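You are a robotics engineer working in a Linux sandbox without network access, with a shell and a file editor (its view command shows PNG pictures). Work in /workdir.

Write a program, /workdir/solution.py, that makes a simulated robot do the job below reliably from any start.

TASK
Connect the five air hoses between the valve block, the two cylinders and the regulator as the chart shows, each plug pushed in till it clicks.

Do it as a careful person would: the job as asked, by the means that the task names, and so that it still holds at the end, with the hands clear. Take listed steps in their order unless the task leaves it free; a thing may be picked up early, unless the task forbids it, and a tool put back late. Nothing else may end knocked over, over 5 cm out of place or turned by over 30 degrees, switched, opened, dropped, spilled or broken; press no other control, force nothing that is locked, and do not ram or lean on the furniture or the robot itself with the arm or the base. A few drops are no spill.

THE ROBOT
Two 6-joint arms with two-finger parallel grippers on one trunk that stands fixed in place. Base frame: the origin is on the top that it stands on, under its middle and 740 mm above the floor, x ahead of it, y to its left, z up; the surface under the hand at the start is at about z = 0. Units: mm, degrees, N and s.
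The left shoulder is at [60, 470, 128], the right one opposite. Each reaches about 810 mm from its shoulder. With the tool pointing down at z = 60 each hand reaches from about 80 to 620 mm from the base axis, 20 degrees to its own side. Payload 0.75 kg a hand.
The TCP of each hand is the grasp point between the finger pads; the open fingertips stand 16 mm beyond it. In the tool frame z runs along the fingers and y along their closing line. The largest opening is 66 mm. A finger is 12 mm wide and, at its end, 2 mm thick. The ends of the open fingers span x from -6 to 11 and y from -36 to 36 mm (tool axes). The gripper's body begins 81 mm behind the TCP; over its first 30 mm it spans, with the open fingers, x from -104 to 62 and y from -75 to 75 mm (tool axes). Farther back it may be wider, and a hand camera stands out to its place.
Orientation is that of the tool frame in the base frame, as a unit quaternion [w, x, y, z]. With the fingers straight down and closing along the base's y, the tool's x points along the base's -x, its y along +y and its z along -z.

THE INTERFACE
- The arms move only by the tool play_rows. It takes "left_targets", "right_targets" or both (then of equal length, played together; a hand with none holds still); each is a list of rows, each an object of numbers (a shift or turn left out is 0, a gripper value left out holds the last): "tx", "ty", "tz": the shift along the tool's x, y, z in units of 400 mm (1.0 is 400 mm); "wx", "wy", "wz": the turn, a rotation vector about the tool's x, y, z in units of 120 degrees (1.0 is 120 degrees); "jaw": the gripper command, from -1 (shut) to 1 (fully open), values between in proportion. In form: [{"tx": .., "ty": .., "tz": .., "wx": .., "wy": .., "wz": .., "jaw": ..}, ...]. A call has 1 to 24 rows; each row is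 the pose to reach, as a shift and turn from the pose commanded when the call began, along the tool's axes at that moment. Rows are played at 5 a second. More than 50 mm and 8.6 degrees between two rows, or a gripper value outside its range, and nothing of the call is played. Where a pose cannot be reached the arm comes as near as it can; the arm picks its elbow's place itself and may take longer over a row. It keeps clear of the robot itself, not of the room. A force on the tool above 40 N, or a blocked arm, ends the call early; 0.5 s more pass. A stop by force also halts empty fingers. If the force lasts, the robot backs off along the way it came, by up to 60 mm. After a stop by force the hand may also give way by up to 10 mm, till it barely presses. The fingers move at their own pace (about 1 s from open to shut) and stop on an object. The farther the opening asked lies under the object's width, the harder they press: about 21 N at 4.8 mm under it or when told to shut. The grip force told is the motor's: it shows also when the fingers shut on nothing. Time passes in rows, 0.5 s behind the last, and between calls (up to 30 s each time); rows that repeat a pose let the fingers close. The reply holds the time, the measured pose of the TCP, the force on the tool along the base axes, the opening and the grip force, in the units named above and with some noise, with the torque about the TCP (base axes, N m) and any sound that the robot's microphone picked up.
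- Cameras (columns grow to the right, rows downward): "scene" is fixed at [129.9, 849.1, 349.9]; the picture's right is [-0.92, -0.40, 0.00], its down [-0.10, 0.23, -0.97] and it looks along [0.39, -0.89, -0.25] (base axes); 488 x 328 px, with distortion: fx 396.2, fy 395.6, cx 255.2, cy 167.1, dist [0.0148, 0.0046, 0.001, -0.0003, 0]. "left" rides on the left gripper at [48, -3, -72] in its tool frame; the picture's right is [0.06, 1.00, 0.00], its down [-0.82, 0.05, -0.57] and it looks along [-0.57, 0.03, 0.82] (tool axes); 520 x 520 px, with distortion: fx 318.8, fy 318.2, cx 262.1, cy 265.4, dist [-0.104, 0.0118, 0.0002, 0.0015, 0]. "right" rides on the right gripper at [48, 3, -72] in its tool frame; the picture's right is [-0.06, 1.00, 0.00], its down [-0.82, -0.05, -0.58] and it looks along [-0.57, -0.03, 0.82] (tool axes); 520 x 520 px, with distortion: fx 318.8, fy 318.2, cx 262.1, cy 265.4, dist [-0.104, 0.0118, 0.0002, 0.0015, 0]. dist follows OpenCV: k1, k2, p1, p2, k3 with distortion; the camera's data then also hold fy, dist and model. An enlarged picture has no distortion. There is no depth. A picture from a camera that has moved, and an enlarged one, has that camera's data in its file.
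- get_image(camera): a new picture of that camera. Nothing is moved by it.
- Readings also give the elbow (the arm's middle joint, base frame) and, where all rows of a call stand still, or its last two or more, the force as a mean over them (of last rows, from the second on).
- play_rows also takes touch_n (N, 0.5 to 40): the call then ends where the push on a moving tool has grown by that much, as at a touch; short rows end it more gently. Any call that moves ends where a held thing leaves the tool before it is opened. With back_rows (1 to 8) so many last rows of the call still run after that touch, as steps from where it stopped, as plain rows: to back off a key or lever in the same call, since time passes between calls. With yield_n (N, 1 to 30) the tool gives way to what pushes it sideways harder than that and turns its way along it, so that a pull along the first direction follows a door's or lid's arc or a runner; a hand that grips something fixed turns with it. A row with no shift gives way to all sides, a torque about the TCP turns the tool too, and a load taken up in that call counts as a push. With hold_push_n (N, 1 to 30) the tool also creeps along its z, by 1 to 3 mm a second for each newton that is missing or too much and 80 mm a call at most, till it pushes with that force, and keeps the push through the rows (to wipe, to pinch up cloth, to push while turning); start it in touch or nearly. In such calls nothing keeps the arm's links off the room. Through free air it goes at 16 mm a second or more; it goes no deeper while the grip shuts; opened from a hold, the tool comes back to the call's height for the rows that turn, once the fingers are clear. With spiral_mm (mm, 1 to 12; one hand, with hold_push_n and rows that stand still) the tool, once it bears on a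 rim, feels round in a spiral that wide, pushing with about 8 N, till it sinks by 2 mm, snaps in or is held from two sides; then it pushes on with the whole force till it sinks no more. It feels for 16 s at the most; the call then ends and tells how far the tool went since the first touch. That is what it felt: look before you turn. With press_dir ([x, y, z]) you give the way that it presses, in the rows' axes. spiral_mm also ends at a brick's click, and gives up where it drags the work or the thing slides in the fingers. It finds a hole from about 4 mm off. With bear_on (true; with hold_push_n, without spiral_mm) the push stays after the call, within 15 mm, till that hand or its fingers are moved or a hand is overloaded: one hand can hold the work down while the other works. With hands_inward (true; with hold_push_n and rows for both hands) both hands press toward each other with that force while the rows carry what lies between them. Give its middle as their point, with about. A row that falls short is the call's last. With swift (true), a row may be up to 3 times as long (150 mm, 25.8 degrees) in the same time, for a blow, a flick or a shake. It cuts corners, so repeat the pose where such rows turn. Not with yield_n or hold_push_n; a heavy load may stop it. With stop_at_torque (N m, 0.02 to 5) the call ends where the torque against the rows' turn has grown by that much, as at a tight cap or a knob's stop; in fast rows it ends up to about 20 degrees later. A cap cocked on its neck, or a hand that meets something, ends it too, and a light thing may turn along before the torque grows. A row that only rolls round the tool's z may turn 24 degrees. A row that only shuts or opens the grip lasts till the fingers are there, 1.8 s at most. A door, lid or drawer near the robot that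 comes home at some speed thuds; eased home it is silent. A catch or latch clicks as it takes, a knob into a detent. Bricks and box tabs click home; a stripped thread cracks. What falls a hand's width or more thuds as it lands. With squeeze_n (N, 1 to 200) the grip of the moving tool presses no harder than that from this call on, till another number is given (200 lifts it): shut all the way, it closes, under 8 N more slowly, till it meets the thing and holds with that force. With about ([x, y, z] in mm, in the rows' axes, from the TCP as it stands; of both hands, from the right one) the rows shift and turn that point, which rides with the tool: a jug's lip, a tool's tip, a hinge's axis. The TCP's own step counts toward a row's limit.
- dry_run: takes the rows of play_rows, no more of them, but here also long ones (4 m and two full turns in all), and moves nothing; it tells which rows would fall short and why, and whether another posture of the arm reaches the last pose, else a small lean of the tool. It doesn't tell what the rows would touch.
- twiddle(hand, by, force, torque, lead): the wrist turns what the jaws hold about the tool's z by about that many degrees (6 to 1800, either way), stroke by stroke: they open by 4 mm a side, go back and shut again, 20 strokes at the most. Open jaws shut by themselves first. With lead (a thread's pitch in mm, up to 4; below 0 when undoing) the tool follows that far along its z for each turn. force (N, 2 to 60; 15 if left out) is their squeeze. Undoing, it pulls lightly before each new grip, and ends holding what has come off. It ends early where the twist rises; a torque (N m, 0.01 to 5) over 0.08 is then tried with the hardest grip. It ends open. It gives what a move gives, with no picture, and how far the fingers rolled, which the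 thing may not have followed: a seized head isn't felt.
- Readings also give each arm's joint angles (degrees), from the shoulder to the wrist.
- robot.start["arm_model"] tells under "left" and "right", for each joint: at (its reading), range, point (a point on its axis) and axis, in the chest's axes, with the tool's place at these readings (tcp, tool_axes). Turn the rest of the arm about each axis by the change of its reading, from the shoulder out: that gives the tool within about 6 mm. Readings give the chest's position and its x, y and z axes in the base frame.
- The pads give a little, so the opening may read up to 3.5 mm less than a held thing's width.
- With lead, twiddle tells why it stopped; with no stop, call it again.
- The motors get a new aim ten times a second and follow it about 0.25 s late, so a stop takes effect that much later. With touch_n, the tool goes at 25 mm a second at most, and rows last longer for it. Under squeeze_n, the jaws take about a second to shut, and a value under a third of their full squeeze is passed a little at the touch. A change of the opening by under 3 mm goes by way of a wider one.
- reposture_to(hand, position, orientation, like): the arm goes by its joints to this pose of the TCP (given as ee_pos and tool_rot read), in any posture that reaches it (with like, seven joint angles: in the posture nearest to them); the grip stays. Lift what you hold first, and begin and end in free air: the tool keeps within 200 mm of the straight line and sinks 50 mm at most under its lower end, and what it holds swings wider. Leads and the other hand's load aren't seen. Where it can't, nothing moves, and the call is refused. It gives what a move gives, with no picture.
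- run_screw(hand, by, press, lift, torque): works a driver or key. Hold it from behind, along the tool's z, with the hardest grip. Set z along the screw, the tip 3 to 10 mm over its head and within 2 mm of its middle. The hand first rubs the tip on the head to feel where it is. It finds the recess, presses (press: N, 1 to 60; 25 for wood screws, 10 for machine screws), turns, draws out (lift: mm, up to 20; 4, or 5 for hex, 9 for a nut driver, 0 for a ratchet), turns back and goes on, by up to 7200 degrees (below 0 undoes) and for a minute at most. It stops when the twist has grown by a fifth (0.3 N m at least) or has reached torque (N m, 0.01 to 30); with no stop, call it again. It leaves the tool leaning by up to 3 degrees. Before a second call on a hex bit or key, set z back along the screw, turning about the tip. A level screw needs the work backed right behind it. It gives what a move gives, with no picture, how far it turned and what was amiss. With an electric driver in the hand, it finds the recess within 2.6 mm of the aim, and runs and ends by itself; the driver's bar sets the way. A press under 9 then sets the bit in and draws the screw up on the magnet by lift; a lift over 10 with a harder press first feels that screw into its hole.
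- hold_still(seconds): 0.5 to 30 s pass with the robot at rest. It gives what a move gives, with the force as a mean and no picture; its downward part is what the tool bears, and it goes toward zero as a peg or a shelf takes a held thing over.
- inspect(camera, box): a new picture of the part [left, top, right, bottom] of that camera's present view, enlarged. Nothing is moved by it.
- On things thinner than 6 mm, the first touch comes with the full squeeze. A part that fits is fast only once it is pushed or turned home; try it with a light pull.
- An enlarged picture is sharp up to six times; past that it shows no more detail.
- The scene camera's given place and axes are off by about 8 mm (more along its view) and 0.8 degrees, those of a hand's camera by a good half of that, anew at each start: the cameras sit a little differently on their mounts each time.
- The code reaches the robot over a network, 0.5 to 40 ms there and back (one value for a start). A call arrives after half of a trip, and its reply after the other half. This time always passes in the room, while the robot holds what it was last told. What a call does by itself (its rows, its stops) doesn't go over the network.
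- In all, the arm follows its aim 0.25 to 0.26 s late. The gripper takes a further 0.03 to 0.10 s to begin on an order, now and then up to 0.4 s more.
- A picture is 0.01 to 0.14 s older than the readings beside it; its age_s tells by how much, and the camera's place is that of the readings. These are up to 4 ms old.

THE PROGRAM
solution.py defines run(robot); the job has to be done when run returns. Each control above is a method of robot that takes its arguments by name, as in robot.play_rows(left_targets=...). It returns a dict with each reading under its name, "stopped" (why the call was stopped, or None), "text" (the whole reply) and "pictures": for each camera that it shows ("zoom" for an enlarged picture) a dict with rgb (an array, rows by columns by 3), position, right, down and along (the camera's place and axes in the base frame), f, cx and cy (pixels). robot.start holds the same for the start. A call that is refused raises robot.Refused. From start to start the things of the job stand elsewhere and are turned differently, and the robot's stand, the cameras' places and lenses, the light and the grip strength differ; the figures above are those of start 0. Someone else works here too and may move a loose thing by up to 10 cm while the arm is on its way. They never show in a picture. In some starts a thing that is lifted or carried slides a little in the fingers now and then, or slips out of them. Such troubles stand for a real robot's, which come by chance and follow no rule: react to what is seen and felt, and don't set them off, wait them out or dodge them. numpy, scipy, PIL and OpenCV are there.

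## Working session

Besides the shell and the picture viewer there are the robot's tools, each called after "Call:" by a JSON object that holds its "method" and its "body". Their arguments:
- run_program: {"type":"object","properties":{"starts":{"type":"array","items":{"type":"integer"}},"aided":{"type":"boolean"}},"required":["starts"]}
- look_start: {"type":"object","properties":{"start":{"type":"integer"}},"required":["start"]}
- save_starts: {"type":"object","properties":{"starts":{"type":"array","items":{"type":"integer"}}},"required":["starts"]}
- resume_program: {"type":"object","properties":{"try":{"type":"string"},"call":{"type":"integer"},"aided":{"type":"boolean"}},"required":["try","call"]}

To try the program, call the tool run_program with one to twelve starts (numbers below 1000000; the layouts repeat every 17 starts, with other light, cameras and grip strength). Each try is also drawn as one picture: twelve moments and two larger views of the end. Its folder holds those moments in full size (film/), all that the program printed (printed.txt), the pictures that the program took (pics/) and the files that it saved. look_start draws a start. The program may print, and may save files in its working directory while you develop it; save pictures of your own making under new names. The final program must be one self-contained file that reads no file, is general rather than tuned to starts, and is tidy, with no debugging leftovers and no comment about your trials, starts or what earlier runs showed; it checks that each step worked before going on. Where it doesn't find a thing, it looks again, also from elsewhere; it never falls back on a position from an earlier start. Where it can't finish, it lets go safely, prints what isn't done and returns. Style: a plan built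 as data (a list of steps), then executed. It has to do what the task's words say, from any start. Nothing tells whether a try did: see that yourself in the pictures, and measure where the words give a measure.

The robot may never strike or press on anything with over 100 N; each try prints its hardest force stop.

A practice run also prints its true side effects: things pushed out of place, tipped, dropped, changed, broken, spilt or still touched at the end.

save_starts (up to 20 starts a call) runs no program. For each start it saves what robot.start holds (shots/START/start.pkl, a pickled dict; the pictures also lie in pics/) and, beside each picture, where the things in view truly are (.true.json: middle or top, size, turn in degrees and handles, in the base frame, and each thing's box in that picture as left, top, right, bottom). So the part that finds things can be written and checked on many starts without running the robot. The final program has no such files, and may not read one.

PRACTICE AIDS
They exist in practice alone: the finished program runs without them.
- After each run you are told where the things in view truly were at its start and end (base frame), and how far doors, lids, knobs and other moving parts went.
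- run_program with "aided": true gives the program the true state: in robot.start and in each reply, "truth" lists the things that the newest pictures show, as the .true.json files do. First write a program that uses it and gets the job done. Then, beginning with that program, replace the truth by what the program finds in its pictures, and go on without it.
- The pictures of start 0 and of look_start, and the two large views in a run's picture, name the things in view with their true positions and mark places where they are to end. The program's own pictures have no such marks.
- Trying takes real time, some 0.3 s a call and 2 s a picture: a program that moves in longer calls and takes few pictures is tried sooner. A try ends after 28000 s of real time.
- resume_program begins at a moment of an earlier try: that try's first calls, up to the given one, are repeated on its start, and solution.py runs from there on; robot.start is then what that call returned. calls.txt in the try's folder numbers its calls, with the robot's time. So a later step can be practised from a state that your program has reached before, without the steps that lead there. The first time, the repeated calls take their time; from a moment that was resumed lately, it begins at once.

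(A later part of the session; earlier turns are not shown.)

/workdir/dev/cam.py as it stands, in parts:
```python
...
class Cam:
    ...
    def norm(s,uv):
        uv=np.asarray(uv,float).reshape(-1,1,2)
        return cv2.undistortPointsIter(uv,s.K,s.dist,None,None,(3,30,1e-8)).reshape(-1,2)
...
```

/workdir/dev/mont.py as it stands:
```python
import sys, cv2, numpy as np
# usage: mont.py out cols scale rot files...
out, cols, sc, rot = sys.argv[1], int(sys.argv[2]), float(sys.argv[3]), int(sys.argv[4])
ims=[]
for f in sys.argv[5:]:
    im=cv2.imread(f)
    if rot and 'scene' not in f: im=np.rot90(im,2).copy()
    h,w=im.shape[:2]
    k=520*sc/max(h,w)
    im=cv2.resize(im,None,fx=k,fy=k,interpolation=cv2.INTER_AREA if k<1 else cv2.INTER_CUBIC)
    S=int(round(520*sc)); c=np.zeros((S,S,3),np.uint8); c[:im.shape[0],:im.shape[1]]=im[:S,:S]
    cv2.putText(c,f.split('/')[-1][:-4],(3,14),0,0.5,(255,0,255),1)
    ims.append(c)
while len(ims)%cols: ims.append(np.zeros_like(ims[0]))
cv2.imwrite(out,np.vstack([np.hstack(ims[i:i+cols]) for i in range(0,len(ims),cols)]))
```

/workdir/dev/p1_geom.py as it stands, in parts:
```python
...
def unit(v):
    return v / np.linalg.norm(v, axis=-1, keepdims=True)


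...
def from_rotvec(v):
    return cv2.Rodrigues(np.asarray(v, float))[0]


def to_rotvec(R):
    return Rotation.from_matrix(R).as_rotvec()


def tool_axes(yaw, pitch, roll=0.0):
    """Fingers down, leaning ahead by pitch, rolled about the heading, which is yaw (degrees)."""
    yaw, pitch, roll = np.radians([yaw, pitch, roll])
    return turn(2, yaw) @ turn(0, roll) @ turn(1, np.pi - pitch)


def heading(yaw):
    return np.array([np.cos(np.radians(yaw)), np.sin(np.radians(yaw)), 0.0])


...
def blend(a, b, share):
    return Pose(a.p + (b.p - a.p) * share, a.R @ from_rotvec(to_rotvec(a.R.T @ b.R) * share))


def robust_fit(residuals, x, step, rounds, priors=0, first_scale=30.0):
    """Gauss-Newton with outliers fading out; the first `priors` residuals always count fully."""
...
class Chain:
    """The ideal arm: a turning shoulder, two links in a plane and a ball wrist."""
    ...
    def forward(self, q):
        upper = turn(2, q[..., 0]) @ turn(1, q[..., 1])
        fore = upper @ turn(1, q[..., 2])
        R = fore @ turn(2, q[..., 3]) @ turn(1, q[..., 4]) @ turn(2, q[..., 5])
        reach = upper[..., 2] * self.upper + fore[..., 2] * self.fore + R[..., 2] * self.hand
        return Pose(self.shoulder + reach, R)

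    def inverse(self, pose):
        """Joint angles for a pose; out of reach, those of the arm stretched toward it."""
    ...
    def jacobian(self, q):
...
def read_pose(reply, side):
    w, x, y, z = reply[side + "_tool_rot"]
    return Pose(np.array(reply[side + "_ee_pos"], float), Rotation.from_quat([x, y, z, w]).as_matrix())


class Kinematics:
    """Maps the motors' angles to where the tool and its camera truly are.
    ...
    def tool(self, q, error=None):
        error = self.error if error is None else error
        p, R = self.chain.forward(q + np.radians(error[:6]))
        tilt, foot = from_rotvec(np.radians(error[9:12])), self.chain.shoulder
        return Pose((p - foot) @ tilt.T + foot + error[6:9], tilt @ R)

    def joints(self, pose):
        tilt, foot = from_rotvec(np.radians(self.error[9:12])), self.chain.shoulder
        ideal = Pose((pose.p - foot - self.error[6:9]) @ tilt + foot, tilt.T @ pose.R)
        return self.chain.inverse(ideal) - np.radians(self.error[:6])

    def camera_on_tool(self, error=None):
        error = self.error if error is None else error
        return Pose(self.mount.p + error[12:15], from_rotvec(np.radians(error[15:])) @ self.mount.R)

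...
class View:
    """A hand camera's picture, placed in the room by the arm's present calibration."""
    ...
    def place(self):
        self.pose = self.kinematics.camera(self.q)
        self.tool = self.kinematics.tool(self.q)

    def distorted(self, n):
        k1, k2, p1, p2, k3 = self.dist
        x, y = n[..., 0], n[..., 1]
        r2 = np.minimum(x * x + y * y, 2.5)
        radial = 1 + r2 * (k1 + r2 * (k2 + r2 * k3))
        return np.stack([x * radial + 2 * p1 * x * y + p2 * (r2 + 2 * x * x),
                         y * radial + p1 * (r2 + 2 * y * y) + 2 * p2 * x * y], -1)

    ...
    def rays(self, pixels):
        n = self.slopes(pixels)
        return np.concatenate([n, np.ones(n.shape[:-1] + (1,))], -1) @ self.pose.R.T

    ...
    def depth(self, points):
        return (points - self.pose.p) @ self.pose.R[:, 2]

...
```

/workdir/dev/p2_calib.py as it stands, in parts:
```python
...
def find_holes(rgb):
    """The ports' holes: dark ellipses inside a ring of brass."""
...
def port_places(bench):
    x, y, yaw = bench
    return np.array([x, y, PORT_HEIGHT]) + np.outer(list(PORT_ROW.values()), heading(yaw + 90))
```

```bash
cd /workdir; cat >> dev/p2_calib.py <<'EOF'


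FINGER_CORNERS = np.array([[8.2, 33.3, 16.1], [8.2, -33.3, 16.1]])  # of the open fingertips, tool frame


def find_finger_corners(views):
    """Rays (slopes) to the open fingertips' near corners; the fingers stay dark in every view."""
    light = np.percentile([view.rgb.max(2) for view in views], 75, axis=0).astype(np.float32)
    view = views[0]
    mount = view.kinematics.mount
    corners = []
    for corner in FINGER_CORNERS:
        X = (corner - mount.p) @ mount.R
        u, v = (view.distorted(X[:2] / X[2]) * view.focal + view.centre).astype(int)
        left, top = max(u - 75, 0), v - 70
        patch = cv2.resize(light[top:v + 70, left:u + 75], None, fx=4, fy=4, interpolation=cv2.INTER_CUBIC)
        dark = (patch < np.percentile(patch, [2, 70]).mean()).astype(np.uint8)
        _, labels, stats, _ = cv2.connectedComponentsWithStats(dark)
        finger = np.argwhere(labels == 1 + stats[1:, cv2.CC_STAT_AREA].argmax())[:, ::-1]
        tip = finger[(finger @ [0.7 * np.sign(corner[1]), 1.0]).argmin()]
        corners.append(view.slopes((tip + 0.5) / 4 - 0.5 + [left, top]))
    return np.array(corners)


class Calibration:
    """Fits the bench's place and both arms' errors to all sightings of holes and fingertips."""

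    def __init__(self, kinematics):
        self.kinematics = kinematics
        self.bench = None
        self.sightings = {side: [] for side in kinematics}  # (joint angles, slopes, port number)
        self.fingers = {}

    def port(self, name):
        return port_places(self.bench)[list(PORT_ROW).index(name)]

    def misses(self, side, bench, error):
        """How far (mm) each sighting's ray passes from its port."""
        q, slopes, ports = (np.array(column) for column in zip(*self.sightings[side]))
        camera = self.kinematics[side].camera(q, error)
        X = np.einsum("ni,nij->nj", port_places(bench)[ports] - camera.p, camera.R)
        return X[:, :2] - slopes * X[:, 2:]

    def fit(self, rounds=3, first_scale=5.0):
        sides = [side for side in self.kinematics if self.sightings[side]]

        def residuals(x):
            errors = x[3:].reshape(-1, 18)
            parts = [(x[:3] - self.bench) / 100, (errors / Kinematics.SPREAD).ravel()]
            for side, error in zip(sides, errors):
                parts.append(self.misses(side, x[:3], error).ravel() / 0.15)
                mount = self.kinematics[side].camera_on_tool(error)
                X = (FINGER_CORNERS - mount.p) @ mount.R
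                parts.append((X[:, :2] - self.fingers[side] * X[:, 2:]).ravel() / 0.3)
            return np.concatenate(parts)

        x = np.concatenate([self.bench] + [self.kinematics[side].error for side in sides])
        x = robust_fit(residuals, x, 1e-3, rounds, len(x), first_scale)
        self.bench = x[:3]
        for side, error in zip(sides, x[3:].reshape(-1, 18)):
            self.kinematics[side].error = error

    def match(self, side, view, holes, tolerance):
        """Adds the holes of a view that lie within `tolerance` of a port; returns their names."""
        view.place()
        places, found = port_places(self.bench), []
        for hole in holes:
            apart = places - hole_place(view, hole)
            along = apart @ unit(view.rays(hole.pixel))
            miss = np.sqrt(np.maximum(np.sum(apart ** 2, 1) - along ** 2, 0))
            miss[np.abs(along) > tolerance + 0.15 * view.depth(places)] = np.inf
            if miss.min() < tolerance:
                self.sightings[side].append((view.q, view.slopes(hole.pixel), miss.argmin()))
                found.append(list(PORT_ROW)[miss.argmin()])
        return found

    def begin(self, views):
        """Finds the bench in each hand's first views; returns the share of holes that it explains."""
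        for side, own in views.items():
            self.fingers[side] = find_finger_corners(own)
        holes = {side: [find_holes(view.rgb) for view in own] for side, own in views.items()}
        benches = [self.begin_side(side, views[side], holes[side]) for side in views]
        if any(bench is None for bench in benches):
            return 0.0
        self.bench = np.mean(benches, axis=0)
        self.sightings = {side: self.sightings[side] + self.kept[side] for side in views}
        self.fit(8, 200.0)
        shares = []
        for side in views:
            good = np.linalg.norm(self.misses(side, self.bench, None), axis=1) < 1.0
            shares.append(good.sum() / sum(map(len, holes[side])))
        return min(shares)

    def begin_side(self, side, views, holes):
        """Tries each way in which one hand's holes could be the row of ports and keeps the best."""
        self.kinematics[side].error = np.zeros(18)
        for view in views:
            view.place()
        points = np.array([hole_place(view, hole) for view, seen in zip(views, holes) for hole in seen])
        if len(points) < 12:
            return None
        row = np.array(list(PORT_ROW.values()))
        slope = np.median([(a[0] - b[0]) / (a[1] - b[1]) for a in points for b in points if a[1] > b[1] + 80] or [0])
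        shifts = np.arange(points[:, 1].min() - row.max(), points[:, 1].max() - row.min(), 2.0)
        apart = np.abs(points[:, 1, None, None] - shifts[:, None] - row).min(2)
        votes = np.exp(-(apart / 12) ** 2).sum(0)
        trials = []
        for _ in range(3):
            y = shifts[votes.argmax()]
            votes[np.abs(shifts - y) < 25] = -1
            trial = Calibration({side: self.kinematics[side]})
            trial.fingers = self.fingers
            trial.kinematics[side].error = np.zeros(18)
            trial.bench = np.array([np.median(points[:, 0] - slope * (points[:, 1] - y)), y, -np.degrees(slope)])
            trials.append((trial.settle(side, views, holes), trial.bench, trial.sightings[side],
                           trial.kinematics[side].error))
        _, bench, sightings, self.kinematics[side].error = max(trials, key=lambda trial: trial[0])
        self.sightings[side] = sightings
        return bench

    def settle(self, side, views, holes):
        """Matches and fits in turn; returns how many holes then agree."""
        for tolerance in (40.0, 12.0, 3.0):
            self.sightings[side] = []
            for view, seen in zip(views, holes):
                self.match(side, view, seen, tolerance)
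            if len(self.sightings[side]) < 6:
                return 0
            self.fit(7, 8 * tolerance)
        return int(np.sum(np.linalg.norm(self.misses(side, self.bench, None), axis=1) < 0.6))


def hole_place(view, hole):
    """Where a hole is, judged by its size in the picture."""
    half = unit(np.array([1.0, 0.0])) * hole.width / 2
    width = np.linalg.norm(view.slopes(hole.pixel + half) - view.slopes(hole.pixel - half))
    return view.pose.p + view.rays(hole.pixel) * HOLE_WIDTH / width
EOF
sed -i '/self.kept\[side\]/d' dev/p2_calib.py
cat > dev/p3_arm.py <<'EOF'


# ---------------------------------------------------------------- moving an arm

FULL_OPENING = 66.0


class Arm:
    """One arm, moved in true (calibrated) coordinates."""
    SAG = np.radians([0.0, 0.25, 0.15, 0.0, 0.0, 0.0])  # where the joints rest, from their aim
    FRICTION = np.radians([0.18, 0.8, 0.45, 0.2, 0.2, 0.15])  # how far they trail it

    def __init__(self, robot, side):
        self.robot, self.side, self.sign = robot, side, SIDES[side]
        self.kinematics = Kinematics(robot.start, side)
        self.chain = self.kinematics.chain
        self.jaw = 1.0
        self.take(robot.start)
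        self.aim = self.q.copy()
        self.goal = self.q.copy()

    def take(self, reply):
        self.reply = reply
        self.q = self.chain.inverse(read_pose(reply, self.side))
        self.force = np.array(reply[self.side + "_force"], float)
        self.width = float(reply[self.side + "_grip_width"])

    @property
    def pose(self):
        return self.kinematics.tool(self.q)

    def send(self, aims, **options):
        """Plays joint aims as rows; returns why the robot stopped, if it did."""
        self.sounds = ""
        for first in range(0, len(aims), 24):
            here, rows = self.chain.forward(self.aim), []
            for aim in aims[first:first + 24]:
                p, R = self.chain.forward(aim)
                values = np.r_[here.R.T @ (p - here.p) / 400, np.degrees(to_rotvec(here.R.T @ R)) / 120, self.jaw]
                rows.append(dict(zip(("tx", "ty", "tz", "wx", "wy", "wz", "jaw"), map(float, values))))
            self.take(self.robot.play_rows(**{self.side + "_targets": rows}, **options))
            self.aim = aim.copy()
            if self.reply["stopped"]:
                self.aim, self.goal = self.q - self.SAG, self.q.copy()
                return self.reply["stopped"]
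        return None

    def move(self, *poses, step=30.0, rest=0, **options):
        """Goes through the poses in straight lines, leading each joint by its friction."""
        last, lead, aims = self.goal, self.aim - self.goal + self.SAG, []
        here = self.kinematics.tool(last)
        for pose in poses:
            angle = np.degrees(np.linalg.norm(to_rotvec(here.R.T @ pose.R)))
            count = int(np.ceil(max(np.linalg.norm(pose.p - here.p) / step, angle / 6.0, 0.1)))
            for i in range(count):
                q = self.kinematics.joints(blend(here, pose, (i + 1) / count))
                lead = np.clip(lead + 6 * (q - last), -self.FRICTION, self.FRICTION)
                aims.append(q + lead - self.SAG)
                last = q
            here = pose
        self.goal = last
        return self.send(aims + aims[-1:] * rest, **options)

    def grip(self, opening, rows=1):
        self.jaw = float(np.clip(2 * opening / FULL_OPENING - 1, -1, 1))
        return self.send([self.aim] * rows)

    def look(self, box=None):
        if box is None:
            picture = self.robot.get_image(camera=self.side)["pictures"][self.side]
        else:
            picture = self.robot.inspect(camera=self.side, box=[int(v) for v in box])["pictures"]["zoom"]
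        return View(picture, self.kinematics)
EOF
cat > dev/lib.py <<'EOF'
import glob, pickle, time, os
for _f in sorted(glob.glob('/workdir/dev/p[0-9]_*.py')):
    exec(compile(open(_f).read(), _f, 'exec'))
np.set_printoptions(suppress=True, linewidth=200, precision=2)
class Rec:
    """wraps the robot and records every call"""
    def __init__(s, robot):
        s.robot = robot; s.start = robot.start; s.Refused = robot.Refused; s.log = [('start', {}, robot.start)]; s.truth = robot.start.get('truth')
    def __getattr__(s, name):
        def call(**kw):
            r = getattr(s.robot, name)(**kw)
            s.log.append((name, kw, r))
            if 'truth' in r: s.truth = r['truth']
            return r
        return call
    def save(s, extra=None):
        pickle.dump((s.log, extra), open('log.pkl', 'wb'))
EOF
cat > dev/e4.py <<'EOF'
import sys; sys.path.insert(0,'/workdir/dev')
from lib import *
def calib(robot):
    A={s:Arm(robot,s) for s in SIDES}
    cal=Calibration({s:a.kinematics for s,a in A.items()})
    for a in A.values(): a.move(Pose(np.array([300,a.sign*380,220.]),tool_axes(0,0)))
    views={}
    for s,a in A.items():
        views[s]=[]; g=a.sign
        for x,y,z,yaw,pitch,roll in [(340,300,130,0,15,0),(380,240,80,-25,30,-10),(360,180,150,15,5,0),(380,140,70,20,30,10),(330,90,120,0,20,25),(390,40,70,-15,30,10),(330,20,80,15,30,-5),(380,100,110,-30,25,-15)]:
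            a.move(Pose(np.array([x,g*y-30,z],float),tool_axes(g*yaw,pitch,-g*roll)),rest=1); views[s].append(a.look())
        a.move(Pose(np.array([300,g*380,220.]),tool_axes(0,0)))
    t=time.time(); print('share',cal.begin(views),cal.bench,time.time()-t)
    for s in A: print(A[s].kinematics.error,len(cal.sightings[s]),np.abs(cal.misses(s,cal.bench,None)).mean())
    return A,cal
def show(a,tag):
    g=a.kinematics.tool(a.goal); t=a.reply['text']
    extra=[l for l in t.split('\n') if not l.startswith(('left','right','chest','time'))]
    print(tag,a.reply['time_s'],'at',a.pose.p.round(1),'err',(a.pose.p-g.p).round(1),np.degrees(to_rotvec(a.pose.R@g.R.T)).round(1),'F',a.force,'w',a.width,a.reply[a.side+'_finger_force'],extra)
def plugs(robot,col): return [t for t in robot.truth if t['name']==col+' hose plug']
def run(robot):
    robot=Rec(robot)
    try: body(robot)
    finally: robot.save((ERR,))
ERR={}
def body(robot):
    A,cal=calib(robot); a=A['left']
    ERR.update({s:A[s].kinematics.error for s in A},bench=cal.bench)
    t=sorted([t for t in robot.start['truth'] if t['name']=='yellow hose plug'],key=lambda t:-t['centre'][1])[0]
    c=np.array(t['centre']); yaw=t['yaw']+90; d=heading(yaw); print(t)
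    a.move(Pose(c+[0,0,50],tool_axes(yaw,-30)),rest=1); show(a,'top'); a.look(); a.look([160,160,360,360])
    R=tool_axes(yaw,30)
    g=c-d*5; g[2]=19
    a.move(Pose(g+[0,0,40],R),rest=1); show(a,'hover'); a.look()
    a.grip(28); a.move(Pose(g+[0,0,15],R),step=10); show(a,'low'); a.look()
    a.move(Pose(g,R),step=5); show(a,'down'); a.look()
    a.grip(0,2); show(a,'shut'); a.look()
    a.move(Pose(g+[0,0,45],R),step=15,rest=1); show(a,'lift'); v=a.look(); print(plugs(robot,'yellow')); a.look([180,160,340,320])
    P=cal.port('F2'); R=tool_axes(0,30)
    for s in (80,55,45,38,33,28,23,18,13,8):
        a.move(Pose(P+[-s,0,10.5],R),step=20 if s==80 else 3,rest=1); show(a,f'stand {s}'); a.look([180,170,340,330]); print(plugs(robot,'yellow')[0])
    a.grip(28); show(a,'open')
    a.move(Pose(P+[-50,0,80],R),step=15,rest=1); show(a,'up'); a.look()
EOF
cp dev/e4.py solution.py
```

```text
(no output)
```

Call:
{"method": "run_program", "body": {"starts": [1], "aided": true}}

```text
start 1: the program ran to its end; ended at 74 s after 74 calls; force stops 0; side effects: none; picture: runs/006_start1/film.png
truly, at the start (base frame, mm): red air hose middle [342.0, 340.0, 4.0]; red hose plug middle [477.0, 341.0, 9.0], turned -108.0 degrees; red hose plug middle [451.0, 261.0, 9.0], turned -108.0 degrees; yellow air hose middle [268.0, 95.0, 4.0]; yellow hose plug middle [391.0, 148.0, 9.0], turned -85.0 degrees; yellow hose plug middle [398.0, 64.0, 9.0], turned -85.0 degrees; green air hose middle [229.0, -208.0, 4.0]; green hose plug middle [311.0, -102.0, 9.0], turned -56.0 degrees; green hose plug middle [358.0, -171.0, 9.0], turned -56.0 degrees; black air hose middle [325.0, -43.0, 4.0]; black hose plug middle [451.0, -13.0, 9.0], turned -90.0 degrees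; black hose plug middle [452.0, -97.0, 9.0], turned -90.0 degrees; blue air hose middle [314.0, -314.0, 4.0]; blue hose plug middle [446.0, -287.0, 9.0], turned -97.0 degrees; blue hose plug middle [436.0, -370.0, 9.0], turned -97.0 degrees; hose chart middle [710.0, 34.0, 197.0], turned -89.0 degrees
truly, at the end (base frame, mm): red air hose middle [342.0, 340.0, 4.0]; red hose plug middle [477.0, 341.0, 9.0], turned -108.0 degrees; red hose plug middle [451.0, 261.0, 9.0], turned -108.0 degrees; yellow air hose middle [339.0, 191.0, 13.0]; yellow hose plug middle [492.0, 225.0, 44.0], turned -90.0 degrees; yellow hose plug middle [407.0, 62.0, 9.0], turned -127.0 degrees; green air hose middle [229.0, -208.0, 4.0]; green hose plug middle [311.0, -102.0, 9.0], turned -56.0 degrees; green hose plug middle [358.0, -171.0, 9.0], turned -56.0 degrees; black air hose middle [325.0, -43.0, 4.0]; black hose plug middle [451.0, -13.0, 9.0], turned -90.0 degrees; black hose plug middle [452.0, -97.0, 9.0], turned -90.0 degrees; blue air hose middle [314.0, -314.0, 4.0]; blue hose plug middle [446.0, -287.0, 9.0], turned -97.0 degrees; blue hose plug middle [436.0, -370.0, 9.0], turned -97.0 degrees; hose chart middle [710.0, 34.0, 197.0], turned -89.0 degrees
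 [38.0, 55.0]}
stand 55 61.2 at [451.8 223.1  55.1] err [-0.6 -0.8 -0.4] [-0.4  0.2  0.2] F [-5.7  5.8 -0.1] w 15.5 23.3 []
{'name': 'yellow hose plug', 'centre': [457.0, 224.0, 45.0], 'size': [17.0, 17.0, 49.0], 'yaw': -90.0, 'tilt': 90, 'foot_top_z': [36.0, 53.0]}
stand 45 62.7 at [462.3 223.2  54.9] err [-0.1 -0.7 -0.6] [-0.4  0.2  0.2] F [-6.9  4.4 -0.3] w 15.5 23.0 []
{'name': 'yellow hose plug', 'centre': [467.0, 224.0, 44.0], 'size': [17.0, 17.0, 49.0], 'yaw': -90.0, 'tilt': 90, 'foot_top_z': [36.0, 53.0]}
stand 38 64.1 at [469.1 222.8  54.7] err [-0.3 -1.1 -0.8] [-0.4  0.1  0.3] F [-6.3  5.6  0.1] w 15.5 22.8 []
{'name': 'yellow hose plug', 'centre': [474.0, 224.0, 44.0], 'size': [17.0, 17.0, 49.0], 'yaw': -90.0, 'tilt': 90, 'foot_top_z': [36.0, 53.0]}
stand 33 65.2 at [473.7 223.   54.3] err [-0.7 -0.9 -1.2] [-0.4  0.2  0.3] F [-7.1  5.2 -0.4] w 15.5 22.9 []
{'name': 'yellow hose plug', 'centre': [479.0, 224.0, 44.0], 'size': [17.0, 17.0, 49.0], 'yaw': -90.0, 'tilt': 90, 'foot_top_z': [35.0, 52.0]}
stand 28 66.3 at [479.  223.4  54.3] err [-0.3 -0.5 -1.2] [-0.4  0.2  0.2] F [-6.8  4.9  0.2] w 15.5 22.9 []
{'name': 'yellow hose plug', 'centre': [484.0, 225.0, 44.0], 'size': [17.0, 17.0, 49.0], 'yaw': -90.0, 'tilt': 90, 'foot_top_z': [35.0, 53.0]}
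stand 23 67.5 at [482.6 223.3  55.2] err [-1.7 -0.6 -0.3] [-0.4  0.3  0.5] F [-10.5   7.4   3. ] w 15.5 23.1 []
{'name': 'yellow hose plug', 'centre': [488.0, 225.0, 45.0], 'size': [17.0, 17.0, 49.0], 'yaw': -89.0, 'tilt': 90, 'foot_top_z': [36.0, 54.0]}
stand 18 68.6 at [486.  223.2  55.3] err [-3.4 -0.7 -0.2] [-0.5  0.5  0.6] F [-13.6   8.5   3.7] w 15.5 22.8 []
{'name': 'yellow hose plug', 'centre': [491.0, 225.0, 45.0], 'size': [17.0, 17.0, 49.0], 'yaw': -89.0, 'tilt': 90, 'foot_top_z': [36.0, 54.0]}
stand 13 69.8 at [487.6 223.2  53.3] err [-6.8 -0.7 -2.2] [-0.2  1.1  0.6] F [-19.8   9.8   5. ] w 15.6 23.2 []
{'name': 'yellow hose plug', 'centre': [492.0, 224.0, 43.0], 'size': [17.0, 17.0, 49.0], 'yaw': -89.0, 'tilt': 95, 'foot_top_z': [32.0, 54.0]}
stand 8 70.9 at [488.9 222.8  51.4] err [-10.5  -1.1  -4.1] [0.1 1.7 0.8] F [-25.3  12.8   6.9] w 15.9 23.3 []
{'name': 'yellow hose plug', 'centre': [493.0, 224.0, 42.0], 'size': [17.0, 17.0, 49.0], 'yaw': -89.0, 'tilt': 98, 'foot_top_z': [30.0, 54.0]}
open 71.8 at [500.2 224.8  55.2] err [ 0.8  0.9 -0.3] [-0.4  0.5  0.4] F [-5.2  3.7  1.5] w 27.8 0.0 []
up 73.8 at [456.3 223.7 126.1] err [-1.1 -0.2  1.1] [-0.5  0.3  0.1] F [ 7.8 -6.3 -1.7] w 27.8 0.1 []
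```

```bash
cd /workdir; head -14 runs/006_start1/printed.txt | cut -c1-420; ls runs/006_start1/pics/*.png | tail -20 | xargs -n1 basename | tr '\n' ' '; python3 dev/mont.py v/m.png 4 0.8 1 $(ls runs/006_start1/pics/*.png | tail -19 | sed -n '1,2p;4,5p;6,10p;13p;15p;19p')
```

```text
share 0.967741935483871 [507.15  43.9   -0.07] 3.543609857559204
[ 0.14 -0.15  0.15 -0.52 -0.21  0.81  0.13 -0.84 -0.1  -0.07  0.01  0.03 -0.6  -0.04 -0.06 -0.17 -0.02 -0.14] 30 0.08561002279218805
[-0.1  -0.18 -0.06 -0.46  0.79 -0.78 -0.14  0.84 -0.86 -0.17  0.12 -0.02  1.35 -1.1   1.57 -0.14 -0.31 -0.11] 21 0.09754776291155613
{'name': 'yellow hose plug', 'centre': [391.0, 148.0, 9.0], 'size': [17.0, 17.0, 49.0], 'yaw': -85.0, 'tilt': 90, 'foot_top_z': [0.0, 17.0]}
top 47.5 at [389.8 145.1  61.2] err [-1.2 -2.9  2.2] [0.3 0.1 0.7] F [-13.5   9.9   2.7] w 65.9 0.2 []
hover 50.2 at [386.1 146.6  60.5] err [ 0.1 -1.   1.5] [-0.1 -0.   0.2] F [ 5.6 -7.9 -2.7] w 65.9 0.0 []
low 52.7 at [385.5 146.8  34.1] err [-0.5 -0.7  0.1] [-0.2  0.1  0.2] F [ 0.6 -0.6  3.8] w 27.8 0.1 []
down 54.0 at [385.4 146.5  19.3] err [-0.6 -1.1  0.3] [-0.2  0.1  0.1] F [ 0.8 -1.5  3.3] w 27.8 0.0 []
shut 55.3 at [385.6 146.7  18.8] err [-0.4 -0.9 -0.2] [-0.  -0.3 -0.1] F [-0.3  1.7  5.2] w 15.6 22.9 []
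lift 56.9 at [385.5 146.2  65.4] err [-0.5 -1.4  1.4] [-0.3 -0.1  0. ] F [ 2.1  0.2 -5.3] w 15.5 23.1 []
[{'name': 'yellow hose plug', 'centre': [391.0, 148.0, 55.0], 'size': [17.0, 17.0, 49.0], 'yaw': -85.0, 'tilt': 90, 'foot_top_z': [47.0, 64.0]}, {'name': 'yellow hose plug', 'centre': [398.0, 63.0, 8.0], 'size': [17.0, 17.0, 49.0], 'yaw': -85.0, 'tilt': 90, 'foot_top_z': [-1.0, 18.0]}]
stand 80 58.6 at [427.7 223.6  56.6] err [ 0.3 -0.3  1.1] [-0.6  0.1  0.5] F [ 6.3 -6.5 -1.8] w 15.5 23.4 []
{'name': 'yellow hose plug', 'centre': [433.0, 225.0, 46.0], 'size': [17.0, 17.0, 49.0], 'yaw': -89.0, 'tilt': 90, 'foot_top_z': [38.0, 55.0]}
stand 55 61.2 at [451.8 223.1  55.1] err [-0.6 -0.8 -0.4] [-0.4  0.2  0.2] F [-5.7  5.8 -0.1] w 15.5 23.3 []
041_right.png 046_left.png 047_zoom.png 049_left.png 053_left.png 055_left.png 057_left.png 059_left.png 060_zoom.png 063_zoom.png 065_zoom.png 067_zoom.png 070_zoom.png 072_zoom.png 074_zoom.png 076_zoom.png 078_zoom.png 081_zoom.png 083_zoom.png 086_left.png 
```

View /workdir/v/m.png

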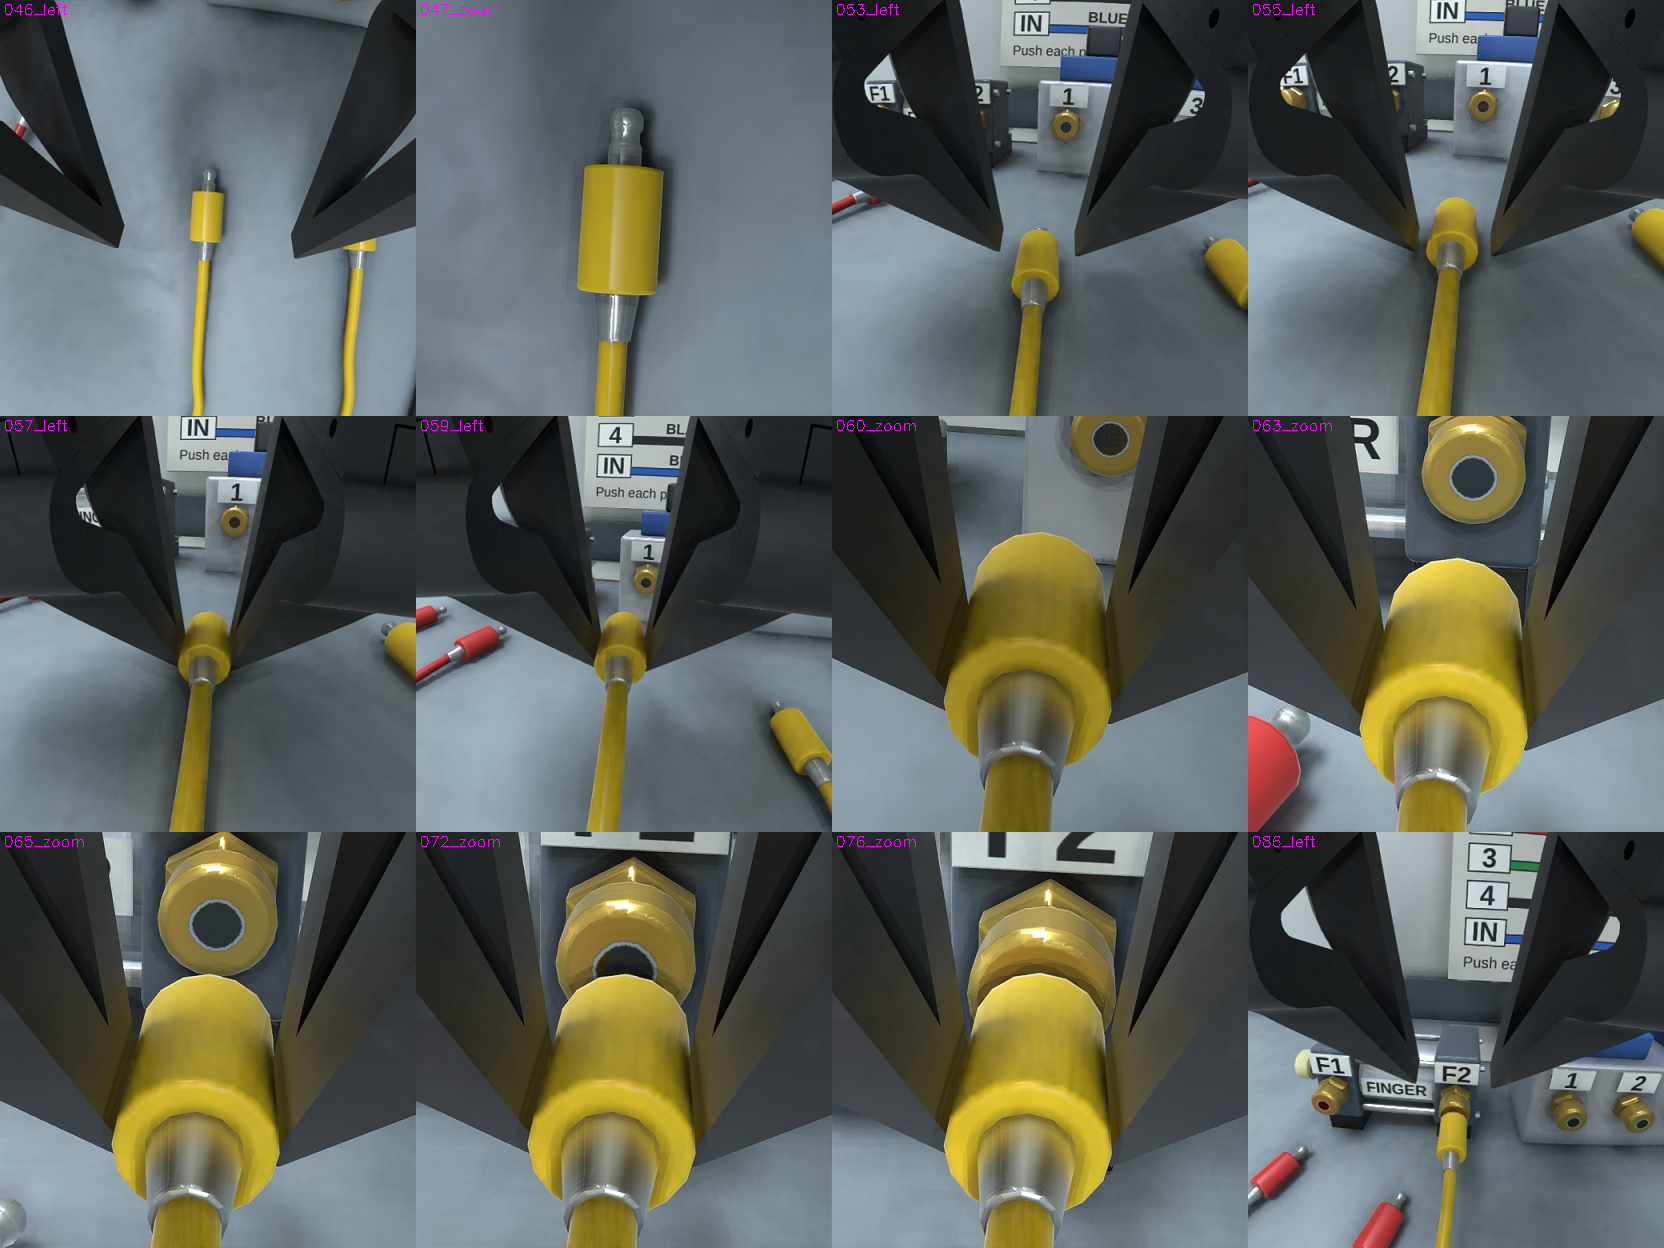

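```bash
cd /workdir; cat > /tmp/t.py <<'EOF'
import sys; sys.path.insert(0,'/workdir/dev')
from lib import *
L,(ERR,)=pickle.load(open('/workdir/runs/006_start1/log.pkl','rb'))
st=L[0][2]; C=Chain(st,'left'); aim=read_pose(st,'left'); out=[]
for n,kw,r in L:
    if n=='play_rows' and 'left_targets' in kw:
        t=kw['left_targets'][-1]
        aim=Pose(aim.p+aim.R@np.array([t['tx'],t['ty'],t['tz']])*400,aim.R@from_rotvec(np.radians(np.array([t['wx'],t['wy'],t['wz']])*120)))
        q=C.inverse(read_pose(r,'left')); J=C.jacobian(q)
        F=np.array(r.get('left_mean force',r['left_force']))
        out.append((np.degrees(q-C.inverse(aim)),J[:3].T@F/1000+J[3:].T@np.array(r['left_moment']),F,r['left_moment'],np.degrees(q)))
for o in out[-10:]: print(*o[:4])
print(out[-3][4]); print(J[:3]/1000)
print(L[-4][2]['text'])
EOF
python3 /tmp/t.py
```

```text
[-0.12 -0.49  0.58 -0.25 -0.41 -0.12] [-0.06  0.54  2.69 -0.31  1.12  0.06] [-6.9  4.4 -0.3] [-0.11, -0.17, -0.13]
[-0.22 -0.46  0.63  0.04 -0.45 -0.57] [ 0.62  0.36  2.62 -0.21  1.25  0.02] [-6.3  5.6  0.1] [-0.16, -0.15, -0.12]
[-0.2  -0.47  0.68 -0.1  -0.45 -0.46] [ 0.28  0.68  2.96 -0.34  1.31  0.03] [-7.1  5.2 -0.4] [-0.15, -0.09, -0.12]
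[-0.12 -0.49  0.7  -0.16 -0.52 -0.23] [ 0.33  0.44  2.69 -0.23  1.35  0.04] [-6.8  4.9  0.2] [-0.01, -0.1, -0.05]
[-0.3  -0.66  0.73 -0.17 -0.09 -0.63] [ 0.46 -0.72  3.13 -0.25  1.86  0.02] [-10.5   7.4   3. ] [-0.09, -0.18, -0.08]
[-0.35 -0.84  0.93 -0.56 -0.02 -0.51] [ 0.25 -0.89  3.89 -0.4   2.3  -0.03] [-13.6   8.5   3.7] [-0.09, -0.24, -0.02]
[-0.6  -0.85  1.17 -0.84  0.45 -0.38] [-0.69 -0.92  5.54 -0.81  3.2  -0.  ] [-19.8   9.8   5. ] [0.0, -0.13, 0.0]
[-0.93 -0.85  1.38 -1.02  1.02 -0.61] [-0.69 -1.31  7.04 -1.07  4.23 -0.06] [-25.3  12.8   6.9] [-0.01, -0.08, 0.06]
[ 0.15 -0.43  0.27 -0.87  0.03  0.49] [ 0.46 -0.35  3.45 -0.45  2.03 -0.1 ] [-11.13   7.17   2.4 ] [-0.14, -0.04, 0.03]
[ 0.3   0.76 -0.22 -0.61 -0.24  0.24] [-0.68  0.57 -2.49  0.21 -1.93  0.03] [ 7.8 -6.3 -1.7] [-0.12, -0.16, -0.1]
[-36.8   32.25  90.    28.63  38.29 -57.51]
[[ 0.25 -0.   -0.22  0.1  -0.1   0.  ]
 [ 0.4   0.    0.18  0.09  0.16  0.  ]
 [-0.   -0.46 -0.35  0.06 -0.06  0.  ]]
3.20 times; it has an f, cx and cy of its own
```

```bash
cd /workdir; cat > dev/e5.py <<'EOF'
import sys; sys.path.insert(0,'/workdir/dev')
from lib import *
def show(a,tag):
    g=a.kinematics.tool(a.goal); t=a.reply['text']
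    extra=[l for l in t.split('\n') if not l.startswith(('left','right','chest','time'))]
    F=np.array(a.reply.get(a.side+'_mean force',a.force))
    print(tag,a.reply['time_s'],'at',a.pose.p.round(1),'err',(a.pose.p-g.p).round(1),np.degrees(to_rotvec(a.pose.R@g.R.T)).round(1),'F',F.round(1),'w',a.width,extra,[k for k in a.reply if not k.startswith(('left','right','chest','time','text','truth','pictures','stopped'))])
def plugs(robot,col): return [t for t in robot.truth if t['name']==col+' hose plug']
def near(robot,col,p):
    t=min(plugs(robot,col),key=lambda t:np.linalg.norm(np.array(t['centre'])-p)); return t
def run(robot):
    robot=Rec(robot)
    try: body(robot)
    finally: robot.save((ERR,))
ERR=pickle.load(open('/workdir/runs/006_start1/log.pkl','rb'))[1][0]
K=np.array([300,300,300,60,100,40.])
def pick(robot,a,col,p):
    a.move(Pose(np.array([p[0]-40,p[1],120.]),tool_axes(0,15)),rest=1); a.look()
    t=near(robot,col,p); c=np.array(t['centre']); yaw=t['yaw']+90; d=heading(yaw)
    R=tool_axes(yaw,30); g=c-d*5; g[2]=19
    a.move(Pose(g+[0,0,40],R)); a.grip(28); a.move(Pose(g,R),step=8); a.grip(0,2); show(a,'shut')
    a.move(Pose(g+[0,0,45],R),step=15)
def body(robot):
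    A={s:Arm(robot,s) for s in SIDES}
    for s in A: A[s].kinematics.error=ERR[s]
    cal=Calibration({}); cal.bench=ERR['bench']
    A['right'].move(Pose(np.array([300,-380,220.]),tool_axes(0,0))); a=A['left']
    def state(col):
        a.look([180,170,340,330]); t=near(robot,col,a.pose.p); print('    ',t['centre'],t['yaw'],t['tilt'],t['foot_top_z'])
    for col,p,port,method in [('yellow',[391,148,9],'F2','wrench'),('yellow',[407,62,9],'1','hold'),('red',[477,341,9],'F1','spiral')]:
        pick(robot,a,col,np.array(p)); P=cal.port(port); R=tool_axes(0,30,-10 if port=='1' else 0); off=R@tool_axes(0,30).T@np.array([0,0,10.5])
        a.move(Pose(P+[-70,0,0]+off,R)); a.move(Pose(P+[-35,0,0]+off,R),step=6); state(col)
        a.move(Pose(P+[-22,0,0]+off,R),step=3); show(a,'in'); state(col)
        if method=='wrench':
            a.goal=a.kinematics.joints(Pose(P+[-17,0,0]+off,R)); base=a.aim+a.goal-a.kinematics.joints(Pose(P+[-22,0,0]+off,R))
            J=a.chain.jacobian(a.goal)
            def push(F,M=(0,0,0)):
                F=np.array(F,float); w=np.r_[F/1000,np.cross(-off,F)/1000+M]
                a.send([base+J.T@w/K]*3); show(a,f'push {F}')
            for F in (5,10,15,20,25,30):
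                push([F,0,0]); state(col)
            for F in ([0,0,0],[-8,0,0],[-15,0,0],[0,0,0],[0,8,0],[0,-8,0],[0,0,8],[0,0,-8],[0,0,0]): push(F)
            state(col)
        else:
            kw=dict(hold_push_n=20,press_dir=list(a.chain.forward(a.aim).R.T@[1.,0,0]))
            if method=='spiral': kw['spiral_mm']=3
            a.send([a.aim]*20,**kw); show(a,method); state(col)
            a.send([a.aim]*2); show(a,'after'); state(col)
        a.grip(28); show(a,'open')
        a.move(Pose(P+[-50,0,80],R),step=15,rest=1); show(a,'up'); state(col)
EOF
cp dev/e5.py solution.py
```

```text
(no output)
```

Call:
{"method": "run_program", "body": {"starts": [1], "aided": true}}

```text
start 1: the program ran to its end; ended at 91 s after 76 calls; force stops 1, the hardest at 40 N; side effects: none; picture: runs/007_start1/film.png
truly, at the start (base frame, mm): red air hose middle [342.0, 340.0, 4.0]; red hose plug middle [477.0, 341.0, 9.0], turned -108.0 degrees; red hose plug middle [451.0, 261.0, 9.0], turned -108.0 degrees; yellow air hose middle [268.0, 95.0, 4.0]; yellow hose plug middle [391.0, 148.0, 9.0], turned -85.0 degrees; yellow hose plug middle [398.0, 64.0, 9.0], turned -85.0 degrees; green air hose middle [229.0, -208.0, 4.0]; green hose plug middle [311.0, -102.0, 9.0], turned -56.0 degrees; green hose plug middle [358.0, -171.0, 9.0], turned -56.0 degrees; black air hose middle [325.0, -43.0, 4.0]; black hose plug middle [451.0, -13.0, 9.0], turned -90.0 degrees; black hose plug middle [452.0, -97.0, 9.0], turned -90.0 degrees; blue air hose middle [314.0, -314.0, 4.0]; blue hose plug middle [446.0, -287.0, 9.0], turned -97.0 degrees; blue hose plug middle [436.0, -370.0, 9.0], turned -97.0 degrees; hose chart middle [710.0, 34.0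, 197.0], turned -89.0 degrees
truly, at the end (base frame, mm): red air hose middle [346.0, 289.0, 4.0]; red hose plug middle [481.0, 314.0, 9.0], turned -95.0 degrees; red hose plug middle [465.0, 257.0, 9.0], turned -83.0 degrees; yellow air hose middle [369.0, 185.0, 22.0]; yellow hose plug middle [496.0, 225.0, 44.0], turned -90.0 degrees; yellow hose plug middle [493.0, 145.0, 44.0], turned -90.0 degrees; green air hose middle [229.0, -208.0, 4.0]; green hose plug middle [311.0, -102.0, 9.0], turned -56.0 degrees; green hose plug middle [358.0, -171.0, 9.0], turned -56.0 degrees; black air hose middle [325.0, -43.0, 4.0]; black hose plug middle [451.0, -13.0, 9.0], turned -90.0 degrees; black hose plug middle [452.0, -97.0, 9.0], turned -90.0 degrees; blue air hose middle [314.0, -314.0, 4.0]; blue hose plug middle [446.0, -287.0, 9.0], turned -97.0 degrees; blue hose plug middle [436.0, -370.0, 9.0], turned -97.0 degrees; hose chart middle [710.0, 34.0, 197.0], turned -89.0 degrees
0 92 [35.0, 54.0]
shut 43.3 at [408.5  66.6  18.6] err [ 3.4  3.5 -0.4] [0.2 0.2 0.5] F [-1.8  3.1  6.7] w 15.5 [] []
     [478.0, 145.0, 44.0] -90.0 92 [34.0, 54.0]
in 49.5 at [483.6 145.2  55. ] err [-1.6 -0.5 -0.4] [-0.1  0.4  0.5] F [-10.4   9.3   2.4] w 15.6 [] []
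     [490.0, 145.0, 44.0] -89.0 91 [35.0, 54.0]
hold 53.9 at [499.7 143.4  44.6] err [0. 0. 0.] [0. 0. 0.] F [-24.3  16.1   5.2] w 13.7 ['stops so far: 1, the hardest at 40 N', 'stopped in row 20 (left hand): the force on the tool passed its limit at 40 N (the readings are from after the stop); the commanded pose is now the measured one'] ['stops so far']
     [493.0, 144.0, 43.0] -89.0 94 [32.0, 55.0]
after 54.9 at [499.7 143.5  44.8] err [0.  0.1 0.1] [-0.   0.1 -0. ] F [-3.1  3.4 -1.2] w 13.6 ['stops so far: 1, the hardest at 40 N'] ['stops so far']
     [493.0, 145.0, 43.0] -89.0 94 [32.0, 55.0]
open 56.2 at [499.2 143.8  44.4] err [-0.5  0.4 -0.2] [0.1 0.4 0.1] F [-3.8  3.4 -0.8] w 27.3 ['stops so far: 1, the hardest at 40 N'] ['stops so far']
up 58.3 at [456.4 144.4 123.4] err [-0.9  0.5 -1.6] [ 0.2 -0.1  0.1] F [ 8.2 -6.3 -1.6] w 27.3 ['stops so far: 1, the hardest at 40 N'] ['stops so far']
     [493.0, 145.0, 44.0] -90.0 93 [33.0, 55.0]
shut 65.4 at [473.9 348.1  19.1] err [1.6 5.5 0.1] [-0.3 -0.2  0.9] F [-3.1  2.7 11.2] w 15.8 ['stops so far: 1, the hardest at 40 N'] ['stops so far']
     [478.0, 315.0, 42.0] -89.0 90 [33.0, 51.0]
in 70.9 at [478.5 312.1  49.2] err [-7.  -1.8 -6.3] [0.  1.1 0.2] F [-18.4   5.    4.3] w 15.8 ['stops so far: 1, the hardest at 40 N'] ['stops so far']
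     [484.0, 313.0, 39.0] -89.0 91 [30.0, 48.0]
spiral 87.6 at [482.1 312.1  49.3] err [-3.4 -1.8 -6.2] [ 1.5  2.4 -0.4] F [-16.4   2.2  -0.1] w 15.9 ['the left tool went since the first touch: [3.7, 0.1, -0.2]', 'stops so far: 1, the hardest at 40 N'] ['the left tool went since the first touch', 'stops so far']
     [484.0, 314.0, 39.0] -92.0 99 [26.0, 52.0]
after 88.6 at [482.2 312.   49.4] err [-3.3 -1.9 -6.1] [ 1.5  2.4 -0.4] F [-10.1  -2.1  -0.7] w 15.9 ['stops so far: 1, the hardest at 40 N'] ['stops so far']
     [484.0, 313.0, 39.0] -92.0 99 [26.0, 53.0]
open 89.5 at [491.1 321.8  52.3] err [ 5.6  7.9 -3.2] [1.  1.4 0.1] F [-1.3 -0.7 -3.4] w 27.8 ['stops so far: 1, the hardest at 40 N'] ['stops so far']
up 91.2 at [464.6 318.7 134.7] err [7.1 4.8 9.7] [ 0.  -0.2  0. ] F [ 0.7  0.2 -5.2] w 27.8 ['stops so far: 1, the hardest at 40 N'] ['stops so far']
     [481.0, 314.0, 9.0] -95.0 90 [0.0, 17.0]
```

```bash
cd /workdir; head -32 runs/007_start1/printed.txt | cut -c1-420
```

```text
shut 9.2 at [384.6 146.8  18.8] err [-1.4 -0.8 -0.2] [-0.1  0.2 -0.2] F [ 0.5 -1.5  3.7] w 15.8 [] []
     [478.0, 225.0, 44.0] -89.0 90 [35.0, 52.0]
in 14.9 at [483.9 223.4  55. ] err [-1.5 -0.5 -0.5] [-0.7  0.5  0.2] F [-10.7   6.8   1.4] w 15.9 [] []
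     [490.0, 224.0, 44.0] -89.0 91 [35.0, 54.0]
push [5. 0. 0.] 16.0 at [486.  223.2  54.3] err [-4.3 -0.7 -1.2] [-0.2  0.6  0.7] F [-17.1   9.2   5. ] w 15.8 [] []
     [492.0, 224.0, 44.0] -89.0 93 [34.0, 54.0]
push [10.  0.  0.] 17.1 at [486.6 223.   54.2] err [-3.7 -0.9 -1.3] [-0.   0.6  0.5] F [-20.4  10.3   4.7] w 15.8 [] []
     [493.0, 224.0, 44.0] -89.0 93 [34.0, 54.0]
push [15.  0.  0.] 18.3 at [488.6 223.2  54.2] err [-1.8 -0.7 -1.3] [0.2 0.4 0.1] F [-18.7   9.    2.5] w 15.8 [] []
     [494.0, 225.0, 44.0] -89.0 93 [33.0, 54.0]
push [20.  0.  0.] 19.4 at [490.3 223.5  54.2] err [-0.1 -0.4 -1.3] [ 0.1  0.1 -0.1] F [-20.2   8.8  -0.4] w 15.8 ['heard: snap'] ['heard']
     [496.0, 225.0, 44.0] -90.0 93 [34.0, 54.0]
push [25.  0.  0.] 20.5 at [490.6 223.5  54.3] err [ 0.2 -0.4 -1.2] [0.2 0.2 0.1] F [-24.1  11.4   0.3] w 15.8 [] []
     [496.0, 225.0, 44.0] -90.0 93 [34.0, 54.0]
push [30.  0.  0.] 21.7 at [491.3 223.4  54.8] err [ 0.9 -0.5 -0.7] [ 0.2 -0.1  0. ] F [-26.5  11.2   1.4] w 15.8 [] []
     [496.0, 225.0, 45.0] -90.0 91 [35.0, 54.0]
push [0. 0. 0.] 22.8 at [491.4 223.5  54.9] err [ 1.  -0.4 -0.6] [-0.2  0.1  0.1] F [-3.7  1.9  4.7] w 15.8 [] []
push [-8.  0.  0.] 23.9 at [491.4 223.6  54.8] err [ 1.  -0.3 -0.7] [-0.3  0.4  0.2] F [0.8 1.4 3.8] w 15.8 [] []
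push [-15.   0.   0.] 25.1 at [491.3 223.6  54.8] err [ 0.9 -0.3 -0.7] [-0.5  0.5  0.4] F [ 6.8 -0.7  3.2] w 15.8 [] []
push [0. 0. 0.] 26.2 at [491.3 223.6  54.9] err [ 0.9 -0.3 -0.6] [-0.5  0.5  0.3] F [-2.5  2.6 -0.7] w 15.8 [] []
push [0. 8. 0.] 27.3 at [491.3 223.8  54.9] err [ 0.9 -0.1 -0.6] [ 0.   0.5 -0.2] F [ 0.  -1.5 -0.2] w 15.8 [] []
push [ 0. -8.  0.] 28.4 at [491.3 223.4  54.8] err [ 0.9 -0.5 -0.7] [-0.8  0.5  1. ] F [-6.7  6.4  2.9] w 15.8 [] []
push [0. 0. 8.] 29.5 at [491.3 223.4  54.9] err [ 0.9 -0.5 -0.6] [-0.5  0.5  0.8] F [-3.5  1.9 -3.7] w 15.8 [] []
push [ 0.  0. -8.] 30.6 at [491.4 223.6  54.5] err [ 1.  -0.3 -1. ] [-0.2  0.5  0.2] F [-4.9  3.8  7.4] w 15.8 [] []
push [0. 0. 0.] 31.7 at [491.4 223.6  54.6] err [ 1.  -0.3 -0.9] [-0.2  0.6  0.5] F [-4.8  3.   3.4] w 15.8 [] []
     [496.0, 225.0, 44.0] -90.0 92 [35.0, 54.0]
open 33.5 at [491.1 223.4  54.4] err [ 0.7 -0.5 -1.1] [-0.3  0.7  0.3] F [-1.2  1.  -0.4] w 27.7 [] []
up 35.4 at [456.5 223.2 126.4] err [-0.8 -0.7  1.4] [-0.4  0.1  0.4] F [ 2.1 -1.  -4.5] w 27.7 [] []
     [496.0, 225.0, 44.0] -90.0 92 [35.0, 54.0]
shut 43.3 at [408.5  66.6  18.6] err [ 3.4  3.5 -0.4] [0.2 0.2 0.5] F [-1.8  3.1  6.7] w 15.5 [] []
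     [478.0, 145.0, 44.0] -90.0 92 [34.0, 54.0]
in 49.5 at [483.6 145.2  55. ] err [-1.6 -0.5 -0.4] [-0.1  0.4  0.5] F [-10.4   9.3   2.4] w 15.6 [] []
```

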